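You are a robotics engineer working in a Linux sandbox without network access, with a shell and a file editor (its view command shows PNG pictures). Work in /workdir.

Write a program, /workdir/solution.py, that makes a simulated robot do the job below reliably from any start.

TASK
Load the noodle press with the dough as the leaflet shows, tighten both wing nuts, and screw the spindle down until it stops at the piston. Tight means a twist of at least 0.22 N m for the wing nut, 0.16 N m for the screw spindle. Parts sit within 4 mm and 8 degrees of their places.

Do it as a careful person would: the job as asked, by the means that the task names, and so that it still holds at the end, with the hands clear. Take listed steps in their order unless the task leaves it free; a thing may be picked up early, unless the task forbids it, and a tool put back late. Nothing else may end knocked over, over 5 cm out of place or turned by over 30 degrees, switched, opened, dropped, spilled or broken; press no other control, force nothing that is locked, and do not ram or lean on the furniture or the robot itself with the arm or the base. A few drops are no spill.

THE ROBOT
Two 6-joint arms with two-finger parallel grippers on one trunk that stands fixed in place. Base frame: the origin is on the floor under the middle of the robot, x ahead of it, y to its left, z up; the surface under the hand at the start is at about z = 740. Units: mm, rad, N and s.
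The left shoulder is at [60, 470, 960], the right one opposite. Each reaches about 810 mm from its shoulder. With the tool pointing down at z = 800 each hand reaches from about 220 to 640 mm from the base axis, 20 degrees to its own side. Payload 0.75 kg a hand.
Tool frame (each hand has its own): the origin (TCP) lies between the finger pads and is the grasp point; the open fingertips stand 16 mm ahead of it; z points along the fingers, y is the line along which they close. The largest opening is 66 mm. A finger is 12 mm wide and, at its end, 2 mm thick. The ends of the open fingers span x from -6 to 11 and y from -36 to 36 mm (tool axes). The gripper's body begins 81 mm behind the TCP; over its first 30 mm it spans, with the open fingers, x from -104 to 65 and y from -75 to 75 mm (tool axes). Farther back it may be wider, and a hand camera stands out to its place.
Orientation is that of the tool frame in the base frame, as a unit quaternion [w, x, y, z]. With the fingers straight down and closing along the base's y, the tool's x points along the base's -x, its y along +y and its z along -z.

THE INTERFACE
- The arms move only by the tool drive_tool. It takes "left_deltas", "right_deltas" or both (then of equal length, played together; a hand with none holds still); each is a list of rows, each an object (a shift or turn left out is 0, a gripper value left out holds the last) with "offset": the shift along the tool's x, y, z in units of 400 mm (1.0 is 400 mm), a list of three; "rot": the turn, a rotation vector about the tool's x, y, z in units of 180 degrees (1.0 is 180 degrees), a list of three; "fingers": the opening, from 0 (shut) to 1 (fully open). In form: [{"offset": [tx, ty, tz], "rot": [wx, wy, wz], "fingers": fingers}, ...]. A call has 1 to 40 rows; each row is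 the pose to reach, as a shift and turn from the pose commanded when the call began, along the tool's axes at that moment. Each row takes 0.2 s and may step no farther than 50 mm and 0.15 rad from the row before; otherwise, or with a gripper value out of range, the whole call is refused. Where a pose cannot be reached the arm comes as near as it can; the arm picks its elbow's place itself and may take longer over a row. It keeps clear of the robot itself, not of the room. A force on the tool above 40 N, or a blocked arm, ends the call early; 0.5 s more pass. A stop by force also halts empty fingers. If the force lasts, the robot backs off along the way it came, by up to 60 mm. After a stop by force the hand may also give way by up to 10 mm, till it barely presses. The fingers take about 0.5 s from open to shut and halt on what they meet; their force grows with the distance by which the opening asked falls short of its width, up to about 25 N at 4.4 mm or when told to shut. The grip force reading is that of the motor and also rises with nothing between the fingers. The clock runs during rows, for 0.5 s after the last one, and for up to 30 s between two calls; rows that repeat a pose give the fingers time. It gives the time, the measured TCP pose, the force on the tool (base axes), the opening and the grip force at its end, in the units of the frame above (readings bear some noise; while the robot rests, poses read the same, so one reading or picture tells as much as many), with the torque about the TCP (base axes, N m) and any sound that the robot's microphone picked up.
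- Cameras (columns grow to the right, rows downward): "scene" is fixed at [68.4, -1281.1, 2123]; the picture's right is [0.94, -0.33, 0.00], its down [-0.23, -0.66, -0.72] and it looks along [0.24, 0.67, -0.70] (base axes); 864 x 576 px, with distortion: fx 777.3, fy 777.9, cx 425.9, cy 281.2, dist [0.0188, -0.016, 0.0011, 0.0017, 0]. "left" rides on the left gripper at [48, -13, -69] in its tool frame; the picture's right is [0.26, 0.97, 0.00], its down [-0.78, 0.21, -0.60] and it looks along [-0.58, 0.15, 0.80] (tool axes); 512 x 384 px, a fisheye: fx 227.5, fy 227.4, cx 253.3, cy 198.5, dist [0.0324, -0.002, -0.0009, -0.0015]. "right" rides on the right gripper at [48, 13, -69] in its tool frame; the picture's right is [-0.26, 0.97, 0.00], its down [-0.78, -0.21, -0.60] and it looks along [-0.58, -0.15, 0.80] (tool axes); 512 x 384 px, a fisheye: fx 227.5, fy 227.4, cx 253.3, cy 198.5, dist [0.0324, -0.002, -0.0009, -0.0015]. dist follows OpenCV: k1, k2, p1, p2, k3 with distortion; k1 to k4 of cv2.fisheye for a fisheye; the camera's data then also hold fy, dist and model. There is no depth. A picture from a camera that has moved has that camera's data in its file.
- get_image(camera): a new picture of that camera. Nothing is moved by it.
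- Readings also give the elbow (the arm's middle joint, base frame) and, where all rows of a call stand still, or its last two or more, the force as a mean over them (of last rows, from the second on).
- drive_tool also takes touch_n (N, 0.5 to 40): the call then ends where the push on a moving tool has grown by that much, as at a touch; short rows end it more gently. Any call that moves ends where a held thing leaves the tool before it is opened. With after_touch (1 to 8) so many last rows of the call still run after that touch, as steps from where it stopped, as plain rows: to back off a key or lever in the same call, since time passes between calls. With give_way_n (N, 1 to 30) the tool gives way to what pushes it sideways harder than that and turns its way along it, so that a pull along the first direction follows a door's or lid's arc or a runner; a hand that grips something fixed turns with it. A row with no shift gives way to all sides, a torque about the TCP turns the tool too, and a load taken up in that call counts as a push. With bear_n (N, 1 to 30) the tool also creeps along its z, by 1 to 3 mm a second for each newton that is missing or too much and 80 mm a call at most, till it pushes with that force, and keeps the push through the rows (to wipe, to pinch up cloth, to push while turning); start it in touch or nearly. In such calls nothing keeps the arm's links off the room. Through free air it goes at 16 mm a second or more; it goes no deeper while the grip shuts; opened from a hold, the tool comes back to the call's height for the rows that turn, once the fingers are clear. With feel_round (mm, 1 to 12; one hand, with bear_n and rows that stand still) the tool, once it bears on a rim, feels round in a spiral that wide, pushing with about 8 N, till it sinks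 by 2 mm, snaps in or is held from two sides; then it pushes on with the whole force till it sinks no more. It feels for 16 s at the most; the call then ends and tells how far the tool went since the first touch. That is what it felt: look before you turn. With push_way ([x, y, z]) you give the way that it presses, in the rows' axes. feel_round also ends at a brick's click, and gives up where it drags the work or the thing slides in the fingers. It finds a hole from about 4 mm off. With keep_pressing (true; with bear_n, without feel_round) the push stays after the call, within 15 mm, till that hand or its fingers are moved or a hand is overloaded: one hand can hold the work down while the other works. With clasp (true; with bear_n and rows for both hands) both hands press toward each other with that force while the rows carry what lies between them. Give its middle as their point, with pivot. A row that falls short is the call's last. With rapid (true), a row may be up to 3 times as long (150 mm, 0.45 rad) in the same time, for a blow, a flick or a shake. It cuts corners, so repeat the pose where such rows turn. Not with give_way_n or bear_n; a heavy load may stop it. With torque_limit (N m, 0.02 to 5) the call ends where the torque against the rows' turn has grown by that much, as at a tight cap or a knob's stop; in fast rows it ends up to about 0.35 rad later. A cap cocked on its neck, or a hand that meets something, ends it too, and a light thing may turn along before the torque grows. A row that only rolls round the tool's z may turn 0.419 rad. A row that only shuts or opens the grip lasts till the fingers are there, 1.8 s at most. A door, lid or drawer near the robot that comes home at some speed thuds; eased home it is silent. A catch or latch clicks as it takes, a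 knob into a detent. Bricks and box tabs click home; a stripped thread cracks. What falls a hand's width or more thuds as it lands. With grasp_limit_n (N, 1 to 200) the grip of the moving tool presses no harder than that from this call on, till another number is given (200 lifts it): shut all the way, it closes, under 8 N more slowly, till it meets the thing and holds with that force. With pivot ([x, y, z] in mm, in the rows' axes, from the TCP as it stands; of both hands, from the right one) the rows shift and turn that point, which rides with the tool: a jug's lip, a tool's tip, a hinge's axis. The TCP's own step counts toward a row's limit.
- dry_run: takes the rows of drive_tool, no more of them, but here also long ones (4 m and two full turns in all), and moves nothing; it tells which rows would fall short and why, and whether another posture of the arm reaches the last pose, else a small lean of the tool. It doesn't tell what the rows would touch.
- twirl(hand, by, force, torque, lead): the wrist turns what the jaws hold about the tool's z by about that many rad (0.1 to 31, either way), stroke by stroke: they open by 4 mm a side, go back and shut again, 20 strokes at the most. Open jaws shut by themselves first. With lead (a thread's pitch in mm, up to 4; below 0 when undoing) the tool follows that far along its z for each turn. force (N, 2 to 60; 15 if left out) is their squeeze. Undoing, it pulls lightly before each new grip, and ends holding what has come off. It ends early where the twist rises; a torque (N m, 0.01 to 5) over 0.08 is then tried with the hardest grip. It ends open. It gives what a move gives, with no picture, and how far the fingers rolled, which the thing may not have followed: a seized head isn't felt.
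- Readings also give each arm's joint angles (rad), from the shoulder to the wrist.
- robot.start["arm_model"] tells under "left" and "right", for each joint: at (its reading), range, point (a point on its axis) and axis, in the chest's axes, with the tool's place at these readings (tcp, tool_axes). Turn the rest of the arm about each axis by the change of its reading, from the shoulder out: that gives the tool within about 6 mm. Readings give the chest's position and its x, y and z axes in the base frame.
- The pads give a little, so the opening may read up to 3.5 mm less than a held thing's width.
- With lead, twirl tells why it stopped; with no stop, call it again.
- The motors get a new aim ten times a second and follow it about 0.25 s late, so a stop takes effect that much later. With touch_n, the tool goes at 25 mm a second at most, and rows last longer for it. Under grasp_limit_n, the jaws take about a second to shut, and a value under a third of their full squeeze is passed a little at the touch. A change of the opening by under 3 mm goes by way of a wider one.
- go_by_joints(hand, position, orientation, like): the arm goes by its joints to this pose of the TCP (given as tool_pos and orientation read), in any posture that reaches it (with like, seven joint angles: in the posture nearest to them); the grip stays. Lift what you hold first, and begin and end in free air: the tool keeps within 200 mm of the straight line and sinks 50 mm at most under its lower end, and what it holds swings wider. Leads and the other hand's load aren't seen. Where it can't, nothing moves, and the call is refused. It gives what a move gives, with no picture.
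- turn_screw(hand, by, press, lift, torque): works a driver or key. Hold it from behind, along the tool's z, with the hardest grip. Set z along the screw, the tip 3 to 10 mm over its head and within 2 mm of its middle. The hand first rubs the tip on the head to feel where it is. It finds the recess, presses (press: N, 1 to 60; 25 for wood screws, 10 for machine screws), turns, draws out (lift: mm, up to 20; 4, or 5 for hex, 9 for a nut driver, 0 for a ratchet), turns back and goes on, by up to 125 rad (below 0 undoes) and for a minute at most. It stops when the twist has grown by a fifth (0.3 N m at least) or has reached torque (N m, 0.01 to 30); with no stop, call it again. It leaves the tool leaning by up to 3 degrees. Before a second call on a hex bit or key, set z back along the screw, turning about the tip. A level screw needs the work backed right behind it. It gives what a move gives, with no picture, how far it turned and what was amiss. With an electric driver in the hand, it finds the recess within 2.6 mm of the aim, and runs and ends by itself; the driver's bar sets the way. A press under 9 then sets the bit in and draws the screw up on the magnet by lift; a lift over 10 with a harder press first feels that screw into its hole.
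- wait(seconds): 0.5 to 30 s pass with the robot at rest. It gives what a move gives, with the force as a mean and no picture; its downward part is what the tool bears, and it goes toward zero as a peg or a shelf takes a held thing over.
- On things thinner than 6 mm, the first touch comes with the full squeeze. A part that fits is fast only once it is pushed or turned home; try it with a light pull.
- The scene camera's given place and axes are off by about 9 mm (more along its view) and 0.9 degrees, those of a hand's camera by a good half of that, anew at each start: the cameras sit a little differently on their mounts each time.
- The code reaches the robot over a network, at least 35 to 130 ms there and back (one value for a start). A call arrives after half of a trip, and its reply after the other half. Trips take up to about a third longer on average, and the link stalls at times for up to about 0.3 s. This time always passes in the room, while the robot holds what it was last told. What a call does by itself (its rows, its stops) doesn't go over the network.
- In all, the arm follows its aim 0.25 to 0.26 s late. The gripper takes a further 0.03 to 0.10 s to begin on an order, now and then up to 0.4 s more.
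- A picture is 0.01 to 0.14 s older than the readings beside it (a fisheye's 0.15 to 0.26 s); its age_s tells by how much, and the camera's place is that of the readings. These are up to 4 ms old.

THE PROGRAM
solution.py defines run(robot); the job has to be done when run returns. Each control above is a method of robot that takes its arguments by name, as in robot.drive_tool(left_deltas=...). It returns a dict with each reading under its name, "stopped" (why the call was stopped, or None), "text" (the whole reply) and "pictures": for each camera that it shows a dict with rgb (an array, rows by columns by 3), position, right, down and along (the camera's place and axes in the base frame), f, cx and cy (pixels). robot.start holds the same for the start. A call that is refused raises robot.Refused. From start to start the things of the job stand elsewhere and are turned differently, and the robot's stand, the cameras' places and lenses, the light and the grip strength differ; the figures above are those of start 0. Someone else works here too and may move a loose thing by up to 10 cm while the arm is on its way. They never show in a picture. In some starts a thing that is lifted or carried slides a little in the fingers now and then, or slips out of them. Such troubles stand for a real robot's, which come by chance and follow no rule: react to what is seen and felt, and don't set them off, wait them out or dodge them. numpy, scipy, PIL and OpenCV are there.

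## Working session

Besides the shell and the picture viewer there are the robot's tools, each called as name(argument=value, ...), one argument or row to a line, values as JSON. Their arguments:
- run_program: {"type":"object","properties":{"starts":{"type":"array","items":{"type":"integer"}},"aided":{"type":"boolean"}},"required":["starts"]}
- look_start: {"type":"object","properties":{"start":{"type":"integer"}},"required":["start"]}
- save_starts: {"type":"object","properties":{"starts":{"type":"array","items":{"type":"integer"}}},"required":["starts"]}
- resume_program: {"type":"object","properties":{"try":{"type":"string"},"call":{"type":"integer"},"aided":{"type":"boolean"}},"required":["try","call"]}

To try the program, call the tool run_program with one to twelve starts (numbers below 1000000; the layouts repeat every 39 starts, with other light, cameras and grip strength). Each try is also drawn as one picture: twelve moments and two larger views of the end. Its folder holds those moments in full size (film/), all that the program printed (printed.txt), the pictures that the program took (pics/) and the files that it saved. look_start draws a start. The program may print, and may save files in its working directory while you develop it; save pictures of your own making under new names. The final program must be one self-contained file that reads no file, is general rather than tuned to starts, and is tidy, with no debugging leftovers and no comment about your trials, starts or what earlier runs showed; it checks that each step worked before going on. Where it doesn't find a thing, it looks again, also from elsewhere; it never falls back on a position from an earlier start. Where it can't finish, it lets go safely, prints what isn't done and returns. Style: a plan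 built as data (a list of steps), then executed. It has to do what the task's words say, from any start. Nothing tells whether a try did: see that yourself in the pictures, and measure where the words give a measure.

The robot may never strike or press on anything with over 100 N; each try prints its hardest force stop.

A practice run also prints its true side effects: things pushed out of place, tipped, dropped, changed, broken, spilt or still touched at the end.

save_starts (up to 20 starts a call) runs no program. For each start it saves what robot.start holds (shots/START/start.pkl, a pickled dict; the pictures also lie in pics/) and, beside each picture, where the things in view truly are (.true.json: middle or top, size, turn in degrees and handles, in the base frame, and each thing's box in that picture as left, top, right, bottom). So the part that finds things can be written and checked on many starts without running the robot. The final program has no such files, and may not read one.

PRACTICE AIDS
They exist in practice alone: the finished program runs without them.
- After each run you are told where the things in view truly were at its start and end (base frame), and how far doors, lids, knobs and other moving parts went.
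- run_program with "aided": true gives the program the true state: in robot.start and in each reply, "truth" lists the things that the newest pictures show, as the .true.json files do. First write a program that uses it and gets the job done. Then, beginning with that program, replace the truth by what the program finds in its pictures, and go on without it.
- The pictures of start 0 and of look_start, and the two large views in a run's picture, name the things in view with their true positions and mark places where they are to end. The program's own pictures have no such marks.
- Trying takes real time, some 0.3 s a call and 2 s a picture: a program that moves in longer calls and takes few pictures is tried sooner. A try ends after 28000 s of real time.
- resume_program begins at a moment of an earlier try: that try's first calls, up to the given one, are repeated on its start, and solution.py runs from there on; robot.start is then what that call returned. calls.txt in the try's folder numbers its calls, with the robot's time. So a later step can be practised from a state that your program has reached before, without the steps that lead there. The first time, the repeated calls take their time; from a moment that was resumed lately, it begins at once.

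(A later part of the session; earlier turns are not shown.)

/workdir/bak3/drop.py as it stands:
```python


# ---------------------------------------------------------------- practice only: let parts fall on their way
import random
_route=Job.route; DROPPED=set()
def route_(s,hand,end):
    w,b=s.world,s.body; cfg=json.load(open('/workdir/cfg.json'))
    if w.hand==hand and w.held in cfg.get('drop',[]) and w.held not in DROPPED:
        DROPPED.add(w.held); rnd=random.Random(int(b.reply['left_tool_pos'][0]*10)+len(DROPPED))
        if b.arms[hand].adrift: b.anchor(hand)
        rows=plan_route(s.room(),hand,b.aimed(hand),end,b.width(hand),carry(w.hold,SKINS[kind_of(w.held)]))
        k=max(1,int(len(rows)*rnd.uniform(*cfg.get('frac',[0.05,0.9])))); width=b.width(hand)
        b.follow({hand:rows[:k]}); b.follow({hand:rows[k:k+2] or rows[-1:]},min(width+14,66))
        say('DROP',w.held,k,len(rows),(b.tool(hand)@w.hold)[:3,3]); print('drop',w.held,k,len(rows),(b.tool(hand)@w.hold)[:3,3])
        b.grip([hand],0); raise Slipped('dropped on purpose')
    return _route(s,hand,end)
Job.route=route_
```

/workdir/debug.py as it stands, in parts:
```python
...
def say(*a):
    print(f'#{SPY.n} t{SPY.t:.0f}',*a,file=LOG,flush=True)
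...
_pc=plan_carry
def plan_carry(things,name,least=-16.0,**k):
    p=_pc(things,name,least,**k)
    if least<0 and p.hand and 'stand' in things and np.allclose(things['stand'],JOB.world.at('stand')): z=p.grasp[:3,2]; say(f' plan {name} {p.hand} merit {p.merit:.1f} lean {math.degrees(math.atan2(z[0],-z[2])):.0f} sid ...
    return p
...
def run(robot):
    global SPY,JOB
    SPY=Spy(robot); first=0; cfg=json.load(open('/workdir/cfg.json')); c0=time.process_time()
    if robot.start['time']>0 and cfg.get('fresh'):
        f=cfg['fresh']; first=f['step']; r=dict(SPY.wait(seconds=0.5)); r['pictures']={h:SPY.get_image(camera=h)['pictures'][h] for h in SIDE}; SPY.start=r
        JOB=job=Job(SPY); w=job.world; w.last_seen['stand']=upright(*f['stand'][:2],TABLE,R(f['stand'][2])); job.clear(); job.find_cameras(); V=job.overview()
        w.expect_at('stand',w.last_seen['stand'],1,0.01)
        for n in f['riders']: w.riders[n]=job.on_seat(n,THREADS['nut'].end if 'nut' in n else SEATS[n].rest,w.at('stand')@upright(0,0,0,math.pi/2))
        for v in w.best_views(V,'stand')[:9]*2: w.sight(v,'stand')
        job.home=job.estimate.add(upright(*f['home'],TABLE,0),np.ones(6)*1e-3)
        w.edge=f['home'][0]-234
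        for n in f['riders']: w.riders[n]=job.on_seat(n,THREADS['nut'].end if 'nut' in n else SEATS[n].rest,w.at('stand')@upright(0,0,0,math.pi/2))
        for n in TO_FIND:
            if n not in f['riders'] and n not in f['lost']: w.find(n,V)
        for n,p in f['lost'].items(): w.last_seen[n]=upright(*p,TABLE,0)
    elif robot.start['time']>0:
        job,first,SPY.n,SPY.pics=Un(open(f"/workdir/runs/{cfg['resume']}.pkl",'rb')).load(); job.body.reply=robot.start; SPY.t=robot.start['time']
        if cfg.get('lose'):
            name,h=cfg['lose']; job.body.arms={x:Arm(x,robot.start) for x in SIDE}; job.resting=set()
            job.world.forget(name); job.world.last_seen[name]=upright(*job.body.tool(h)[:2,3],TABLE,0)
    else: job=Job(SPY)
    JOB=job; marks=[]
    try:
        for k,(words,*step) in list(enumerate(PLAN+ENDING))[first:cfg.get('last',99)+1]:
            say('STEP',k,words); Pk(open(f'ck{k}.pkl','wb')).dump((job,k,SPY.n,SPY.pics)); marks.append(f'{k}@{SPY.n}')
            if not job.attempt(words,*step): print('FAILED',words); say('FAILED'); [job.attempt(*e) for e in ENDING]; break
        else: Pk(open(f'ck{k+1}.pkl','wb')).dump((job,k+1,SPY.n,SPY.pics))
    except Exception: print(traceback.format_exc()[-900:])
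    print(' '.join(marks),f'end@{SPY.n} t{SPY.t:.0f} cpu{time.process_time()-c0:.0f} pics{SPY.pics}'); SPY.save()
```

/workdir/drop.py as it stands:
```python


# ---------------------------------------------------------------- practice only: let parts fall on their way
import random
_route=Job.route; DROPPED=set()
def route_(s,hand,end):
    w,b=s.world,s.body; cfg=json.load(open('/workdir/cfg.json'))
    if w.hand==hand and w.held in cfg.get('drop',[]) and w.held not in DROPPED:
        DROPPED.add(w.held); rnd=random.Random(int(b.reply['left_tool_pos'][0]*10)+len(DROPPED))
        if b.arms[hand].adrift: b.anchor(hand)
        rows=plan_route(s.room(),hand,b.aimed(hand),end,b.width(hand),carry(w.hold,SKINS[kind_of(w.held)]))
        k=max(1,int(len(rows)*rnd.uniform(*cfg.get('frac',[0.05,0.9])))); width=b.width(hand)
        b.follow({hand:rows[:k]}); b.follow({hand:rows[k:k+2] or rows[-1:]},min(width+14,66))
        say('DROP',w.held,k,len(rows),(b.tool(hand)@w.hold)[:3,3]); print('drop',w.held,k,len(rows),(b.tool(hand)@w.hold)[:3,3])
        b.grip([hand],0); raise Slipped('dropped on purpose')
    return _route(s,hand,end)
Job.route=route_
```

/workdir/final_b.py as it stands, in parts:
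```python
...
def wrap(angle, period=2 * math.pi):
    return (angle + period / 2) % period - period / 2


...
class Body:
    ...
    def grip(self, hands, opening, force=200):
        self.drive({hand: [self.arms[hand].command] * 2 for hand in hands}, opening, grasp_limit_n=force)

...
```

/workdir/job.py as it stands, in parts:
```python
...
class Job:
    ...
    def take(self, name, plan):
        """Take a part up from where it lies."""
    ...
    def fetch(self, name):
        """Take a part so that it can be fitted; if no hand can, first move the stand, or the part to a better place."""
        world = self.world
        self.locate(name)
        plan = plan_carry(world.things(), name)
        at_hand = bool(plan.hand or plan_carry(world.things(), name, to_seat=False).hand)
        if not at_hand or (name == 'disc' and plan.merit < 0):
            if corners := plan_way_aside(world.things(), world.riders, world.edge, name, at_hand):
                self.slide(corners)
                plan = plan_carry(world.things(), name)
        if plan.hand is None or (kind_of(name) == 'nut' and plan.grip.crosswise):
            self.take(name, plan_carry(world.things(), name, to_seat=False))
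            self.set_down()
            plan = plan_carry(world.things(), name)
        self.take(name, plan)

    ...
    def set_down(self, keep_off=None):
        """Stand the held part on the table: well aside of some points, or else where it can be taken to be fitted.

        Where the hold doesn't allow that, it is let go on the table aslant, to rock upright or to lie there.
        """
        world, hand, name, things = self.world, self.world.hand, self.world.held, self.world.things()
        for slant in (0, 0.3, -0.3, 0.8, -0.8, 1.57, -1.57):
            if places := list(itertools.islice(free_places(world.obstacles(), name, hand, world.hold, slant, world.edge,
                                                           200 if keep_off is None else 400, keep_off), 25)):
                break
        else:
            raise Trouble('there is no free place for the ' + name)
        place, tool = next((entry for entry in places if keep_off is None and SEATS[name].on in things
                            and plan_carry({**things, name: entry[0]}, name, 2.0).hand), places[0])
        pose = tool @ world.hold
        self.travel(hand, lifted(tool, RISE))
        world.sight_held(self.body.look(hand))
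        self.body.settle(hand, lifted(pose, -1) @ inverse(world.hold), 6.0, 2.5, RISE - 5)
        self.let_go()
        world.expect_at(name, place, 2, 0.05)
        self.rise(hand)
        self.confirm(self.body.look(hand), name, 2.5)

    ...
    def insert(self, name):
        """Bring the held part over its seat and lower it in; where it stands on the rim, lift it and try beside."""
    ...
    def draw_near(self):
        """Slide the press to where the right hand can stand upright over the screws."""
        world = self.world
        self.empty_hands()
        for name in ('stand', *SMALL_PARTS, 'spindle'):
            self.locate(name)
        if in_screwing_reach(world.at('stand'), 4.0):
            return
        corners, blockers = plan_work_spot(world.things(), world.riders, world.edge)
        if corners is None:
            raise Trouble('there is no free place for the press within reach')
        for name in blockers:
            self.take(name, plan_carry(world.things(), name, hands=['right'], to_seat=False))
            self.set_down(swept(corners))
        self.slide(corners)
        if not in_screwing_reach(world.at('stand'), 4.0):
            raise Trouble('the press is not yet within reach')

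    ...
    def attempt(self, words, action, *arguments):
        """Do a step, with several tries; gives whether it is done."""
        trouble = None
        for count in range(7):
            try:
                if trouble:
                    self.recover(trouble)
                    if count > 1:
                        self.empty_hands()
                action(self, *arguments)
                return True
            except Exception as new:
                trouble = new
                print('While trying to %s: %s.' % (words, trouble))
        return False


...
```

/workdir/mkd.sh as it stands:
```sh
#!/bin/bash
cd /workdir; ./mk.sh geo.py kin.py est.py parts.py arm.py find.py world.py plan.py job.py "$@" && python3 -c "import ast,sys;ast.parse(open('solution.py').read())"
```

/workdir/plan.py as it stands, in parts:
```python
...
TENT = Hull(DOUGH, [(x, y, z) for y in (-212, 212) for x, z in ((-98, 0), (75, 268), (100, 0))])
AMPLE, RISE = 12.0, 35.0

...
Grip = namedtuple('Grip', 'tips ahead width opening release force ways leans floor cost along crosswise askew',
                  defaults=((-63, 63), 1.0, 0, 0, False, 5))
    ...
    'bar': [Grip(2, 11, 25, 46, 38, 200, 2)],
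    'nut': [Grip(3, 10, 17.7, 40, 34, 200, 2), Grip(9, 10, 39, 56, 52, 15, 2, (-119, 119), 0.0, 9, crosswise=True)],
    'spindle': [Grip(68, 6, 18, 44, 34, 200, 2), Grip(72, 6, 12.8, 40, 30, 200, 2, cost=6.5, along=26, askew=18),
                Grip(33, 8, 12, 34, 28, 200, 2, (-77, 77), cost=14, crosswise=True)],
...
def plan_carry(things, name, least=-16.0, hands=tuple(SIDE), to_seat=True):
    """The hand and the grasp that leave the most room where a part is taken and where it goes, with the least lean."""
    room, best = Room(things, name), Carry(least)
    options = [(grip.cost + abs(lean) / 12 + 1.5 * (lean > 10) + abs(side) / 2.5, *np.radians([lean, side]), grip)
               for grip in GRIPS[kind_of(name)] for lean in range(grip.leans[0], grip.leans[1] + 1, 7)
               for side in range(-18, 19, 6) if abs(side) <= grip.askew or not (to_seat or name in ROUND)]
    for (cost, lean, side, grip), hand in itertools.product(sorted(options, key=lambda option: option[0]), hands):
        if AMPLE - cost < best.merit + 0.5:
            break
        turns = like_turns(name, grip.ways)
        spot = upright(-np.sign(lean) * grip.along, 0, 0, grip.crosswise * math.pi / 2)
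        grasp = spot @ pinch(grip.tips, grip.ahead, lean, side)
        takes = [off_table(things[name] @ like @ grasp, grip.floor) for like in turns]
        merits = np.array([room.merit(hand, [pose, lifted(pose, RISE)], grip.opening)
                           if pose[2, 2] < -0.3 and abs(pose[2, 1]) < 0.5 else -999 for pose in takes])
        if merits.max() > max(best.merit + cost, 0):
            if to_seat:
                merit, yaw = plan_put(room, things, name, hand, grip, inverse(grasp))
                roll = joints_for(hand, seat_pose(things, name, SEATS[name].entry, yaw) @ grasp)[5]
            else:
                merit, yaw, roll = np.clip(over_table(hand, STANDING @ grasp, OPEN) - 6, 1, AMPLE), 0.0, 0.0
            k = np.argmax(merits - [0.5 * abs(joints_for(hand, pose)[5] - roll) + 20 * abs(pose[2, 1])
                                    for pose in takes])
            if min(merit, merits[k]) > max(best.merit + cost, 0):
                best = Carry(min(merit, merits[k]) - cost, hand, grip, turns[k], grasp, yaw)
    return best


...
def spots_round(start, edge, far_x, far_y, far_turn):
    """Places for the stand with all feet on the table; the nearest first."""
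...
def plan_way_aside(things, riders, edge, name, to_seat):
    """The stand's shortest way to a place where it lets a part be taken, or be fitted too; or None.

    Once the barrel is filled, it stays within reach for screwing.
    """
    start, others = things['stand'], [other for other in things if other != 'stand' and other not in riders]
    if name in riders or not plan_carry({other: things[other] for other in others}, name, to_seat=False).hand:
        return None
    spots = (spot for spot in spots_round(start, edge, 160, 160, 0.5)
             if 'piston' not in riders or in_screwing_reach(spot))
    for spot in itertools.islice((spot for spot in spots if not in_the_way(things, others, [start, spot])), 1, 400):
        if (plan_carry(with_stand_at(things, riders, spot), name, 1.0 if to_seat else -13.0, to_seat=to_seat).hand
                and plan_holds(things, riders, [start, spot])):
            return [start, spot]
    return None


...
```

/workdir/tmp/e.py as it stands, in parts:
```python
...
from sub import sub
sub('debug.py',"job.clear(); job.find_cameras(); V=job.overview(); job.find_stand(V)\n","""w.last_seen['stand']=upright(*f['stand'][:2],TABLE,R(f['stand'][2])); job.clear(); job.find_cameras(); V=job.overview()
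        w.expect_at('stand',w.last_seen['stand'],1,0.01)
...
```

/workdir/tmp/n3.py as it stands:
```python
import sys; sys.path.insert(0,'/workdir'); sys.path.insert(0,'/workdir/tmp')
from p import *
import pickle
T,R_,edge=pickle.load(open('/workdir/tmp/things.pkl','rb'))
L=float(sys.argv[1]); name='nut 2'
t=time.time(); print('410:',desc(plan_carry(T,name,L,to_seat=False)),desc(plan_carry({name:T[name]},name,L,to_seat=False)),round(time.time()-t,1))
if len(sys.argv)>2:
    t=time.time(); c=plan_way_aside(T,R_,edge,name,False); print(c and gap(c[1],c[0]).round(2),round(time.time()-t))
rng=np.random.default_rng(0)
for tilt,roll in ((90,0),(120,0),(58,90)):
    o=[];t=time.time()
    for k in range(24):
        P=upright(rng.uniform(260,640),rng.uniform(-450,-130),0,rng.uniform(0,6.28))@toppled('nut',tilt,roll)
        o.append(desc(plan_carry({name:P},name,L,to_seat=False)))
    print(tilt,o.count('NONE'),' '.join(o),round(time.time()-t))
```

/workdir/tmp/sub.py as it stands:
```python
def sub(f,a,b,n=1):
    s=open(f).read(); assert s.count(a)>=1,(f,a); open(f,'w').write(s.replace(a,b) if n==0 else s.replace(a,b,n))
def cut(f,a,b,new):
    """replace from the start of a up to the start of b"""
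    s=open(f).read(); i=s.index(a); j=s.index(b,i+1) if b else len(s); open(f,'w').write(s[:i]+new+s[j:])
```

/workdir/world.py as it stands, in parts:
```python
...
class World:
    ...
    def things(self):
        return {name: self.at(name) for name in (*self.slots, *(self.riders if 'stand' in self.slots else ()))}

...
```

```bash
cd /workdir && python3 - <<'E'
import sys; sys.path.insert(0,'tmp')
from sub import sub,cut
cut('plan.py',"    'nut': [Grip(","    'spindle': [Grip","""    'nut': [Grip(3, 10, 17.7, 40, 34, 200, 2), Grip(9, 10, 39, 56, 52, 15, 2, (-119, 119), 0.0, 9, crosswise=True),
            Grip(16, 10, 39, 56, 52, 15, 2, (126, 234), 0.0, 9, crosswise=True)],
""")
sub('plan.py',"options = [(grip.cost + abs(lean) / 12 + 1.5","options = [(grip.cost + abs(wrap(lean, 360)) / 12 + 1.5")
sub('plan.py',"AMPLE, RISE = 12.0, 35.0","AMPLE, LAST_RESORT, RISE = 12.0, -32.0, 35.0")
cut('plan.py',"    if name in riders or not plan_carry({other","    spots = (spot for spot in spots_round(start, edge, 160","""    if name in riders:
        return None
    alone = plan_carry({other: things[other] for other in others}, name, LAST_RESORT, to_seat=False)
    least = 1.0 if to_seat else min(-13.0, alone.merit - 3)
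    if alone.hand is None or plan_carry(things, name, least, to_seat=to_seat).hand:
        return None
""")
sub('plan.py',"name, 1.0 if to_seat else -13.0, to_seat=to_seat).hand","name, least, to_seat=to_seat).hand")
sub('job.py',"""            self.take(name, plan_carry(world.things(), name, to_seat=False))
            self.set_down()""","""            self.take(name, plan_carry(world.things(), name, LAST_RESORT, to_seat=False))
            self.set_down()""")
sub('job.py',"self.take(name, plan_carry(world.things(), name, hands=['right'], to_seat=False))","self.take(name, plan_carry(world.things(), name, LAST_RESORT, ['right'], to_seat=False))")
sub('job.py',"(0, 0.3, -0.3, 0.8, -0.8, 1.57, -1.57)","(0, 0.3, -0.3, 0.8, -0.8, 1.57, -1.57, 2.1, -2.1)")
sub('job.py',"for count in range(7):","for count in range(9):")
sub('debug.py',"def plan_carry(things,name,least=-16.0,**k):\n    p=_pc(things,name,least,**k)","def plan_carry(things,name,least=-16.0,*a,**k):\n    p=_pc(things,name,least,*a,**k)")
E
python3 tmp/n3.py -32 x; sed -n '/^def plan_way_aside/,/^def free/p' plan.py; grep -n "p.hand and" debug.py; sed -n '/STEP 8/,/STEP 10/p' runs/054_start408/trace.txt | grep -v "sight stand\|roll" | cut -c1-150 | head -60
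```

```text
410: l-22/180s25 l-22/180s25 0.3
None 0
90 0 r-1/-0s-38 r-17/-180s-55 r-2/-0s-38 r-3/-0s-38 r-5/6s-38 r-1/-0s-38 r-1/-0s-38 r-13/-0s-51 r-1/-0s-38 r-1/-0s-38 r-4/0s43 r-15/0s54 r-1/-0s-38 r-3/0s43 r-4/0s43 r-1/-0s-38 r-14/-0s-56 r-1/-0s-38 r-1/-0s-38 r-1/-0s-38 r-1/-0s-38 r-1/-0s-38 r-3/0s43 r-14/-0s-56 1
120 1 r-15/-0s-57 r-14/-0s-54 r-14/-0s-54 r-16/0s56 r-14/-0s-54 r-14/-0s-54 NONE r-14/-0s-54 r-17/-180s-55 r-18/-180s-50 r-18/-180s-50 r-14/-0s-54 r-18/-180s-50 r-15/-0s-57 r-14/-0s-54 r-14/-0s-54 r-14/-0s-56 r-16/0s56 r-17/-180s-55 r-14/-0s-54 r-19/180s53 r-14/-0s-54 r-15/-0s-57 r-14/-0s-56 3
58 0 r6/-7 r5/-28 r5/-28 r6/-7 r6/-7 r4/14 r6/-7 r5/-28 r-5/56 r-4/-56 r6/-7 r6/-7 r4/-35 r5/-28 r6/-7 r6/-7 r6/-7 r2/-42 r-6/63 r6/-7 r6/-7 r-1/-42 r6/-14 r5/-21 1
def plan_way_aside(things, riders, edge, name, to_seat):
    """The stand's shortest way to a place where it lets a part be taken, or be fitted too; or None.

    Once the barrel is filled, it stays within reach for screwing.
    """
    start, others = things['stand'], [other for other in things if other != 'stand' and other not in riders]
    if name in riders:
        return None
    alone = plan_carry({other: things[other] for other in others}, name, LAST_RESORT, to_seat=False)
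    least = 1.0 if to_seat else min(-13.0, alone.merit - 3)
    if alone.hand is None or plan_carry(things, name, least, to_seat=to_seat).hand:
        return None
    spots = (spot for spot in spots_round(start, edge, 160, 160, 0.5)
             if 'piston' not in riders or in_screwing_reach(spot))
    for spot in itertools.islice((spot for spot in spots if not in_the_way(things, others, [start, spot])), 1, 400):
        if (plan_carry(with_stand_at(things, riders, spot), name, least, to_seat=to_seat).hand
                and plan_holds(things, riders, [start, spot])):
            return [start, spot]
    return None


def free_places(things, name, hand, hold, slant, edge, aside, keep_off=None):
66:    if least<0 and p.hand and 'stand' in things and np.allclose(things['stand'],JOB.world.at('stand')): z=p.grasp[:3,2]; say(f' plan {name} {p.hand} merit {p.merit:.1f} lean {math.degrees(math.atan2(z[0],-z[2])):.0f} side {z[1]*57.3:.0f} yaw {p.yaw*57.3:.0f}')
#203 t487 STEP 8 set the first wing nut on its stud
#203 t487  plan nut 1 right merit 10.7 lean -7 side 0 yaw -90
#205 t492   sight nut 1 p68 0.67 [ 435.5 -306. ] -133.4 d [-0.3 -1.3] TRUE [444.0, -304.0] z0.0 yaw47.0 tilt0
#206 t495   alight hop30 [-1.   0.4 -1.4 -0.   0.1  0.5] F [-0.9, 0.8, 5.1]
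#207 t495   sight nut 1 p69 0.67 [ 435.3 -306.1] -133.1 d [-0.2 -0. ] TRUE [444.0, -304.0] z0.0 yaw47.0 tilt0
#208 t497   grip [(17.3, 30.7)] F [[-2.0, -0.3, 4.5]]
#210 t499   held nut 1 p70 0.57 0.63 0.62 MOVED d [-0.4 -0.2  1.  -0.4 -1.5 -1.2]  tilt 1.7 TRUE [443.0, -304.0] z36.0 yaw47.0 tilt0
#212 t503 DROP nut 1 11 13 [408.3 -51.5 972.1]
#213 t504   grip [(0.0, 22.4)] F [[0.4, -1.1, 1.2]]
#213 t504 RECOVER dropped on purpose
#216 t507   rider nut 1 p71 0.19 0.28 0.3 NONE tilt 0.0 TRUE [431.0, -69.0] z195.0 yaw85.0 tilt0
#219 t515   rider nut 1 p72 0.25 0.28 0.27 NONE tilt 0.0 TRUE [431.0, -69.0] z195.0 yaw85.0 tilt0
#221 t519   rider nut 1 p73 0.28 0.34 0.27 NONE tilt 0.0 TRUE [431.0, -69.0] z195.0 yaw85.0 tilt0
#223 t526   rider nut 1 p74 0.19 0.28 0.33 NONE tilt 0.0 TRUE [431.0, -69.0] z195.0 yaw85.0 tilt0
#229 t540   sight nut 1 p77 0.79 [424.5 -70. ] -95.2 d [ 0. -0.] TRUE [431.0, -69.0] z195.0 yaw85.0 tilt0
#229 t540   sight nut 1 p77 0.78 [424.5 -69.9] -95.2 d [-0.   0.1] TRUE [431.0, -69.0] z195.0 yaw85.0 tilt0
#229 t540   sight nut 1 p77 0.74 [424.5 -69.9] -95.1 d [ 0. -0.] TRUE [431.0, -69.0] z195.0 yaw85.0 tilt0
#229 t540  find nut 1 True
#231 t576   sight nut 1 p78 0.79 [424.4 -70.1] -95.3 d [0. 0.] TRUE [431.0, -69.0] z195.0 yaw85.0 tilt0
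#231 t576   sight nut 1 p78 0.75 [424.5 -70.2] -95.4 d [ 0.1 -0.1] TRUE [431.0, -69.0] z195.0 yaw85.0 tilt0
#231 t576   sight nut 1 p78 0.78 [424.5 -70. ] -95.3 d [-0.1  0.1] TRUE [431.0, -69.0] z195.0 yaw85.0 tilt0
#231 t576  find nut 1 True
#231 t576  plan nut 1 right merit 1.3 lean -7 side 0 yaw -90
#234 t615   sight nut 1 p79 0.61 [424.1 -71.2] -95.4 d [-0.4 -1.2] TRUE [431.0, -69.0] z195.0 yaw85.0 tilt0
#235 t620   alight hop30 [-2.6  1.8  3.   0.3 -0.2  0.8] F [0.9, 1.1, 2.0]
#236 t622   alight hop10 [-2.9 -0.2 -1.1 -0.1  0.2  0.6] F [-5.6, -4.2, 0.8]
#237 t624   alight hop10 [-0.5  0.6  0.6 -0.  -0.2  0.1] F [0.7, 1.5, 2.0]
#238 t624   sight nut 1 p80 0.68 [423.9 -71.6] -95.5 d [-0.2 -0.4] TRUE [431.0, -69.0] z195.0 yaw85.0 tilt0
#239 t627   grip [(17.1, 30.8)] F [[2.7, 3.1, 6.7]]
#241 t629   held nut 1 p81 0.72 0.75 0.75  d [-0.1  0.2 -0.3  0.  -0.2 -0.1]  tilt 0.8 TRUE [432.0, -69.0] z231.0 yaw85.0 tilt0
#243 t631   held nut 1 p82 0.67 0.72 0.71  d [-0.1  0.1 -0.3 -0.  -0.2  0.1]  tilt 0.3 TRUE [417.0, -49.0] z232.0 yaw90.0 tilt1
#244 t635   alight hop10 [-5.1  2.2 -5.7 -0.6  0.5  0.7] F [7.3, 8.1, 0.2]
#245 t635   held nut 1 p83 0.75 0.75 0.7  d [-0.1  0.1 -0.3 -0.1 -0.2  0. ]  tilt 0.7 TRUE [415.0, -49.0] z212.0 yaw90.0 tilt1
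#246 t639   alight hop15 [-3.5  3.   5.8  0.3 -0.2  0.9] F [4.3, 5.2, 6.3]
#248 t642   alight hop15 [-1.2  0.2  1.2  0.3 -0.2  0.3] F [4.4, 5.1, 1.3]
#249 t642   held nut 1 p84 0.69 0.71 0.71  d [ 0.1  0.2 -0.4 -0.  -0.  -0.2]  tilt 0.5 TRUE [420.0, -52.0] z203.0 yaw90.0 tilt1
#253 t646   rider nut 1 p85 0.76 0.78  d [-0.1 -0.5  0.2  0.1 -0.   0.1] [ -0.1  57.5 202.2] tilt 0.2 TRUE [420.0, -52.0] z202.0 yaw90.0 tilt0
#253 t646 STEP 9 tighten the first wing nut
#256 t656   rider nut 1 p86 0.63 0.62 0.62  d [ 0.3  0.5  0.4  0.   0.1 -0.2] [  0.2  58.  202.7] tilt 0.2 TRUE [420.0, -52.0] z202.0 yaw90.0 tilt0
#257 t661   alight hop33 [-3.   1.3  0.6  0.3 -0.2  0.8] F [8.8, 9.2, 1.2]
#258 t663   alight hop10 [-3.2  1.1  5.   0.  -0.1  0.4] F [6.3, 7.1, 1.5]
#259 t665   alight hop10 [-2.5  2.2  3.4  0.2 -0.3  0.4] F [3.2, 4.2, -0.3]
#260 t667   alight hop10 [-2.9  1.4  3.9  0.1 -0.2  0.4] F [-0.2, -0.7, -0.6]
#261 t670   alight hop10 [-1.1  1.9  2.5  0.  -0.1  0.2] F [3.4, 4.3, 2.2]
#262 t672   alight hop10 [-1.6  1.6 -6.3  0.   0.2  0.2] F [6.9, 9.3, 2.0]
#263 t674   grip [(24.6, 16.1)] F [[-0.8, -1.7, -0.4]]
#263 t674 RECOVER the fingers have missed the nut 1
#268 t679   rider nut 1 p87 0.6 0.65 0.64  d [ 0.3  0.1  0.2  0.2  0.2 -0. ] [  0.4  58.  202.9] tilt 0.4 TRUE [420.0, -52.0] z202.0 yaw90.0 tilt0
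#269 t684   alight hop30 [-3.3  2.2  0.4 -0.1  0.   0.4] F [8.1, 9.7, 2.3]
#270 t686   alight hop10 [-3.7  2.   0.1  0.2 -0.1  0.4] F [9.0, 10.1, 1.3]
#271 t688   alight hop10 [-3.6  2.2  0.1  0.3 -0.1  0.6] F [8.4, 9.5, -0.1]
#272 t690   alight hop10 [-1.9  1.4  8.4  0.3 -0.3  0.3] F [5.0, 4.2, 1.8]
#273 t692   alight hop10 [-1.5  1.2  1.   0.1 -0.   0.4] F [4.7, 6.9, 1.3]
#274 t695   grip [(17.6, 13.9)] F [[-1.7, -0.2, -0.3]]
#278 t700   rider nut 1 p88 0.74 0.78  d [-0.1  0.3  0.2 -0.3 -0.1  0.1] [ -0.1  58.3 202.7] tilt 0.3 TRUE [420.0, -52.0] z202.0 yaw-10.0 tilt0
#279 t704   alight hop10 [ 0.9 -0.6 -2.4 -0.4  0.   0.2] F [6.7, 7.5, 2.5]
#280 t706   alight hop10 [ 0.3 -0.5 -0.4 -0.2  0.3  0.2] F [5.6, 7.9, 0.7]
#281 t708   grip [(17.6, 13.7)] F [[8.5, 9.0, 0.8]]
#286 t718   alight hop10 [-1.  -0.5 -3.8 -0.1  0.2  0.3] F [7.8, 8.7, 1.5]
#287 t720   alight hop10 [ 0.2  0.5  5.6  0.3 -0.2  0.1] F [3.9, 4.4, 2.2]
```

```bash
cd /workdir && echo '{"last":10,"resume":"054_start410/ck10","lose":["nut 2","right"]}' > cfg.json; ./mkd.sh debug.py
```

```text
(no output)
```

resume_program(
  try="054_start410",
  call=291,
  aided=true,
)

```text
start 410: the program ran to its end; ended at 1045 s after 116 calls; force stops 0; side effects: none; picture: runs/055_start410/film.png
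truly, at the start (base frame, mm): noodle disc middle [474.0, 293.0, 782.0], turned 74.0 degrees; press barrel middle [287.0, 199.0, 775.0], turned 27.0 degrees; rice dough roll middle [433.0, 444.0, 762.0], turned 47.0 degrees; piston middle [306.0, -60.0, 762.0], turned 5.0 degrees; bridge bar middle [468.0, -213.0, 750.0], turned 109.0 degrees; wing nut middle [363.0, -224.0, 752.0], turned 159.0 degrees; wing nut middle [376.0, -321.0, 752.0], turned -135.0 degrees; screw spindle middle [458.0, 235.0, 786.0], turned -16.0 degrees; press stand middle [444.0, 20.0, 844.0], turned -90.0 degrees; steel saucer middle [320.0, 340.0, 745.0], turned 90.0 degrees; parts block middle [466.0, 264.0, 760.0], turned -106.0 degrees; leaflet middle [684.0, -311.0, 873.0], turned -81.0 degrees
truly, at the end (base frame, mm): press barrel middle [357.0, -77.0, 862.0], turned 29.0 degrees; piston middle [357.0, -77.0, 894.0], turned 92.0 degrees; bridge bar middle [357.0, -79.0, 931.0], turned 91.0 degrees; wing nut middle [358.0, -136.0, 954.0], turned 91.0 degrees; wing nut middle [356.0, -20.0, 947.0], turned -169.0 degrees; screw spindle middle [458.0, 235.0, 786.0], turned -16.0 degrees; press stand middle [381.0, -78.0, 844.0], turned -89.0 degrees; leaflet middle [684.0, -311.0, 873.0], turned -81.0 degrees
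While trying to set the second wing nut on its stud: the nut 2 is not where it was.
  #315
While trying to set the second wing nut on its stud: the nut 2 is not where it was.
  #346
10@279 end@395 t1045 cpu427 pics113
```

```bash
cd /workdir; grep -v "sight stand" runs/055_start410/trace.txt | cut -c1-150 | head -90
```

```text
#279 t603 STEP 10 set the second wing nut on its stud
#289 t619   sight nut 2 p77 0.52 [536.1 -16.7] 49.0 d [-0.  -0.2] TRUE [538.0, -30.0] z-6.0 yaw-127.0 tilt120
#289 t619   sight nut 2 p77 0.51 [536.2 -16.7] 49.1 d [0.  0.1] TRUE [538.0, -30.0] z-6.0 yaw-127.0 tilt120
#289 t619   sight nut 2 p77 0.59 [536.1 -16.4] 49.1 d [-0.1  0.3] TRUE [538.0, -30.0] z-6.0 yaw-127.0 tilt120
#289 t619  find nut 2 True
#293 t657   sight nut 2 p79 0.60 [532.8 -20.4] 54.3 d [ 0.  -0.2] TRUE [538.0, -30.0] z-6.0 yaw-127.0 tilt120
#293 t657   sight nut 2 p79 0.64 [532.8 -20.3] 54.3 d [0.  0.1] TRUE [538.0, -30.0] z-6.0 yaw-127.0 tilt120
#293 t657   sight nut 2 p79 0.60 [532.9 -20.3] 54.4 d [0.1 0.1] TRUE [538.0, -30.0] z-6.0 yaw-127.0 tilt120
#293 t657  find nut 2 True
#293 t657  plan nut 2 left merit -22.3 lean 180 side 25 yaw 0
#293 t657  plan nut 2 left merit -22.3 lean 180 side 25 yaw 0
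#297 t696   sight nut 2 p80 0.69 [536.4 -17.8] -125.8 d [3.5 2.5] TRUE [538.0, -30.0] z-6.0 yaw-127.0 tilt120
#298 t700   alight hop30 [ 2.4  0.1  3.1 -0.1 -0.4  0.1] F [-2.0, 2.3, 1.0]
#299 t702   alight hop10 [ 1.5  0.3  2.1 -0.2 -0.1  0.2] F [-8.0, 9.5, 5.1]
#300 t702   sight nut 2 p81 0.76 [536.7 -17.5] -125.5 d [0.3 0.3] TRUE [538.0, -30.0] z-6.0 yaw-127.0 tilt120
#301 t706   alight hop10 [ 2.4 -0.2  2.4 -0.   0.   0.4] F [-7.5, 9.9, 3.4]
#302 t708   alight hop10 [ 1.8  0.3  2.5 -0.1 -0.4  0.1] F [-7.2, 10.7, 4.4]
#303 t710   alight hop10 [ 0.6 -0.2  2.5 -0.2 -0.  -0. ] F [-7.8, 10.6, 3.7]
#304 t712   alight hop10 [ 0.7 -1.   2.5 -0.2 -0.3 -0.1] F [-8.4, 10.3, 5.5]
#305 t714   alight hop10 [ 1.  -0.7  2.5 -0.1 -0.2  0.1] F [-9.1, 10.3, 7.2]
#306 t716   alight hop10 [ 0.3 -0.7  2.5 -0.1 -0.2 -0.4] F [-8.4, 10.4, 6.9]
#307 t718   grip [(37.2, 13.9)] F [[-4.9, 5.2, 4.7]]
#309 t719   held nut 2 p82 0.62 0.71 0.71 MOVED d [ 2.   1.4 -2.  -0.3 -1.4  3.1]  tilt 119.4 TRUE [533.0, -28.0] z22.0 yaw-130.0 tilt119
#311 t725   held nut 2 p83 0.63 0.64 0.65  d [-0.1  0.2  0.3 -0.   0.1  0.1]  tilt 120.2 TRUE [350.0, 194.0] z30.0 yaw-97.0 tilt119
#312 t728   alight hop30 [ 0.5 -1.3  1.3  0.  -0.4 -0.4] F [-2.8, 2.4, 5.1]
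#315 t730   sight nut 2 p84 0.17 [340. 200.] -90.0 d [0. 0.] TRUE [350.0, 193.0] z-6.0 yaw-98.0 tilt120
#315 t730   sight nut 2 p84 0.24 [340. 200.] -90.0 d [0. 0.] TRUE [350.0, 193.0] z-6.0 yaw-98.0 tilt120
#315 t730 RECOVER the nut 2 is not where it was
#323 t746   sight nut 2 p87 0.63 [338.4 200.8] 81.8 d [ 0.7 -1.7] TRUE [350.0, 193.0] z-6.0 yaw-98.0 tilt120
#323 t746   sight nut 2 p87 0.58 [338.7 200.3] 81.7 d [ 0.2 -0.5] TRUE [350.0, 193.0] z-6.0 yaw-98.0 tilt120
#323 t746   sight nut 2 p87 0.58 [338.6 199.9] 81.7 d [-0.1 -0.4] TRUE [350.0, 193.0] z-6.0 yaw-98.0 tilt120
#323 t746  find nut 2 True
#329 t789   sight nut 2 p90 0.69 [339.4 201.8] 84.7 d [ 0.7 -2.4] TRUE [350.0, 193.0] z-6.0 yaw-98.0 tilt120
#329 t789   sight nut 2 p90 0.42 [339.3 202.7] 84.7 d [-0.1  0.9] TRUE [350.0, 193.0] z-6.0 yaw-98.0 tilt120
#329 t789   sight nut 2 p90 0.59 [339.  201.8] 84.6 d [-0.3 -0.9] TRUE [350.0, 193.0] z-6.0 yaw-98.0 tilt120
#329 t789  find nut 2 True
#329 t789  plan nut 2 left merit -16.8 lean -180 side -55 yaw 0
#329 t789  plan nut 2 left merit -16.8 lean -180 side -55 yaw 0
#332 t824   sight nut 2 p91 0.76 [337.5 197.8] 82.5 d [-1.5 -4. ] TRUE [350.0, 193.0] z-6.0 yaw-98.0 tilt120
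#333 t830   alight hop30 [1.6 0.4 2.1 0.2 0.  0.5] F [-3.7, 2.8, 6.8]
#334 t832   alight hop10 [ 1.5 -1.6  2.5 -0.2 -0.2  0.3] F [-2.7, 1.7, 7.3]
#335 t834   alight hop10 [ 1.9 -1.6  2.4 -0.4 -0.5 -0.1] F [-1.0, 2.6, 10.6]
#336 t834   sight nut 2 p92 0.54 [337.1 197.4] 82.9 d [-0.4 -0.4] TRUE [350.0, 193.0] z-6.0 yaw-98.0 tilt120
#337 t840   alight hop10 [-1.7 -0.1  1.9  0.1  0.1 -0.5] F [-1.8, 3.0, 11.3]
#338 t841   grip [(37.0, 12.7)] F [[-1.5, 2.3, 9.6]]
#340 t843   held nut 2 p93 0.46 0.61 0.62 MOVED d [-0.4  0.5 -0.3 -4.6  3.5 -0.2]  tilt 117.9 TRUE [347.0, 191.0] z24.0 yaw-98.0 tilt115
#342 t850   held nut 2 p94 0.44 0.46 0.46  d [-0.1  0.1  0.  -0.   0.1  0.1]  tilt 90.1 TRUE [362.0, 145.0] z35.0 yaw33.0 tilt87
#343 t853   alight hop30 [-0.8 -0.1 -0.3  0.2 -0.3  0.3] F [-2.3, 2.9, 2.4]
#346 t856   sight nut 2 p95 0.13 [370. 140.] -150.0 d [0. 0.] TRUE [361.0, 145.0] z0.0 yaw33.0 tilt90
#346 t856   sight nut 2 p95 0.18 [370. 140.] -150.0 d [0. 0.] TRUE [361.0, 145.0] z0.0 yaw33.0 tilt90
#346 t856 RECOVER the nut 2 is not where it was
#354 t871   sight nut 2 p98 0.75 [369.9 138.7] -146.0 d [ 0.1 -0.4] TRUE [361.0, 145.0] z0.0 yaw33.0 tilt90
#354 t871   sight nut 2 p98 0.72 [369.5 138.8] -145.9 d [-0.4  0.1] TRUE [361.0, 145.0] z0.0 yaw33.0 tilt90
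#354 t871   sight nut 2 p98 0.60 [369.5 139. ] -145.9 d [-0.   0.2] TRUE [361.0, 145.0] z0.0 yaw33.0 tilt90
#354 t871  find nut 2 True
#360 t914   sight nut 2 p101 0.50 [368.3 141.1] -146.5 d [-0.1 -0.1] TRUE [361.0, 145.0] z0.0 yaw33.0 tilt90
#360 t914   sight nut 2 p101 0.53 [368.5 141.4] -146.6 d [0.2 0.3] TRUE [361.0, 145.0] z0.0 yaw33.0 tilt90
#360 t914   sight nut 2 p101 0.56 [368.7 141.3] -146.7 d [ 0.2 -0.1] TRUE [361.0, 145.0] z0.0 yaw33.0 tilt90
#360 t914  find nut 2 True
#360 t914  plan nut 2 left merit -3.5 lean -0 side -54 yaw 60
#360 t914  plan nut 2 left merit -13.0 lean 0 side 43 yaw 0
#363 t954   sight nut 2 p102 0.70 [369.2 143.4] 37.3 d [0.5 2.1] TRUE [361.0, 145.0] z0.0 yaw33.0 tilt90
#364 t964   alight hop30 [-1.3 -0.5  3.2  0.3 -0.2 -0.1] F [-5.8, 7.7, 23.1]
#365 t964   sight nut 2 p103 0.59 [368.3 143.1] 35.1 d [-0.9 -0.3] TRUE [361.0, 145.0] z0.0 yaw33.0 tilt90
#366 t974   alight hop10 [ 1.2  1.6  1.3  0.  -0.3  0.5] F [-3.1, 4.7, 7.3]
#367 t976   alight hop10 [ 0.1  0.3  1.3 -0.  -0.  -0.1] F [-2.6, 4.5, 8.9]
#368 t977   grip [(37.0, 13.7)] F [[-4.2, 3.7, 7.4]]
#370 t979   held nut 2 p104 0.51 0.58 0.53 MOVED d [-1.2  0.4  0.2  0.4 -3.4 -0.8]  tilt 91.0 TRUE [361.0, 144.0] z34.0 yaw36.0 tilt90
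#372 t985   held nut 2 p105 0.6 0.64 0.66  d [ 0.2  0.1  0.2  0.1 -0.  -0.1]  tilt 0.2 TRUE [370.0, 163.0] z34.0 yaw-31.0 tilt2
#373 t988   alight hop30 [-0.  -0.4  1.2  0.2 -0.3 -0.1] F [-2.2, 4.9, 4.0]
#376 t991   sight nut 2 p106 0.61 [370.7 169.3] -31.0 d [ 0.7 -0.7] TRUE [370.0, 163.0] z0.0 yaw-31.0 tilt0
#376 t991  plan nut 2 left merit 7.5 lean -35 side 0 yaw 90
#379 t1005   sight nut 2 p107 0.71 [371.1 167.1] -29.9 d [ 0.4 -2.2] TRUE [370.0, 163.0] z0.0 yaw-31.0 tilt0
#380 t1014   alight hop30 [-0.5 -0.1  0.2  0.1 -0.   0.2] F [-6.3, 6.0, 2.4]
#381 t1014   sight nut 2 p108 0.73 [371.1 167.3] -30.1 d [-0.   0.2] TRUE [370.0, 163.0] z0.0 yaw-31.0 tilt0
#382 t1022   grip [(17.4, 23.8)] F [[-4.5, 4.6, 1.5]]
#384 t1023   held nut 2 p109 0.69 0.73 0.72  d [ 0.6  0.7  0.7 -0.1  0.2 -0. ]  tilt 0.3 TRUE [371.0, 164.0] z35.0 yaw-31.0 tilt0
#386 t1029   held nut 2 p110 0.75 0.77 0.78  d [ 0.8  0.6  0.4 -0.1 -0.  -0.1]  tilt 0.6 TRUE [353.0, -91.0] z250.0 yaw90.0 tilt1
#388 t1039   alight hop10 [-0.   0.   2.  -0.1 -0.3  0.1] F [6.9, -12.5, 1.5]
#389 t1039   held nut 2 p111 0.73 0.77 0.78  d [ 0.8  0.6  0.5 -0.1 -0.  -0. ]  tilt 0.5 TRUE [357.0, -135.0] z220.0 yaw91.0 tilt0
#390 t1041   alight hop15 [ 0.1 -0.1  2.2 -0.2 -0.2  0.3] F [7.0, -11.2, 1.5]
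#391 t1041   held nut 2 p112 0.68 0.7 0.7  d [ 0.8  0.5  0.2 -0.  -0.1 -0.1]  tilt 0.6 TRUE [357.0, -135.0] z205.0 yaw91.0 tilt0
#395 t1045   rider nut 2 p113 0.73 0.73 0.74  d [-0.2  1.1 -0.4 -0.2 -0.2  0. ] [ -0.2 -56.9 201.6] tilt 0.4 TRUE [358.0, -136.0] z202.0 yaw91.0 tilt0
```

```bash
cd /workdir && cat >> drop.py <<'E'
class Enough(BaseException): pass
_loc=Job.locate; MISSED=[]
def loc_(s,name):
    try: return _loc(s,name)
    except Trouble as t:
        if 'not to be seen' in str(t): MISSED.append(name)
        if MISSED.count(name)>=2: say('ENOUGH',[(t['name'],t['centre']) for t in SPY.truth]); print('GONE',name); raise Enough()
        raise
Job.locate=loc_
E
sed -i 's/    except Exception: print(traceback.format_exc()\[-900:\])/    except BaseException as e: print(traceback.format_exc()[-900:] if isinstance(e,Exception) else "")/' debug.py
echo '{"last":2,"drop":["disc"],"frac":[0.02,1.0]}' > cfg.json; ./mkd.sh debug.py drop.py
```

```text
(no output)
```

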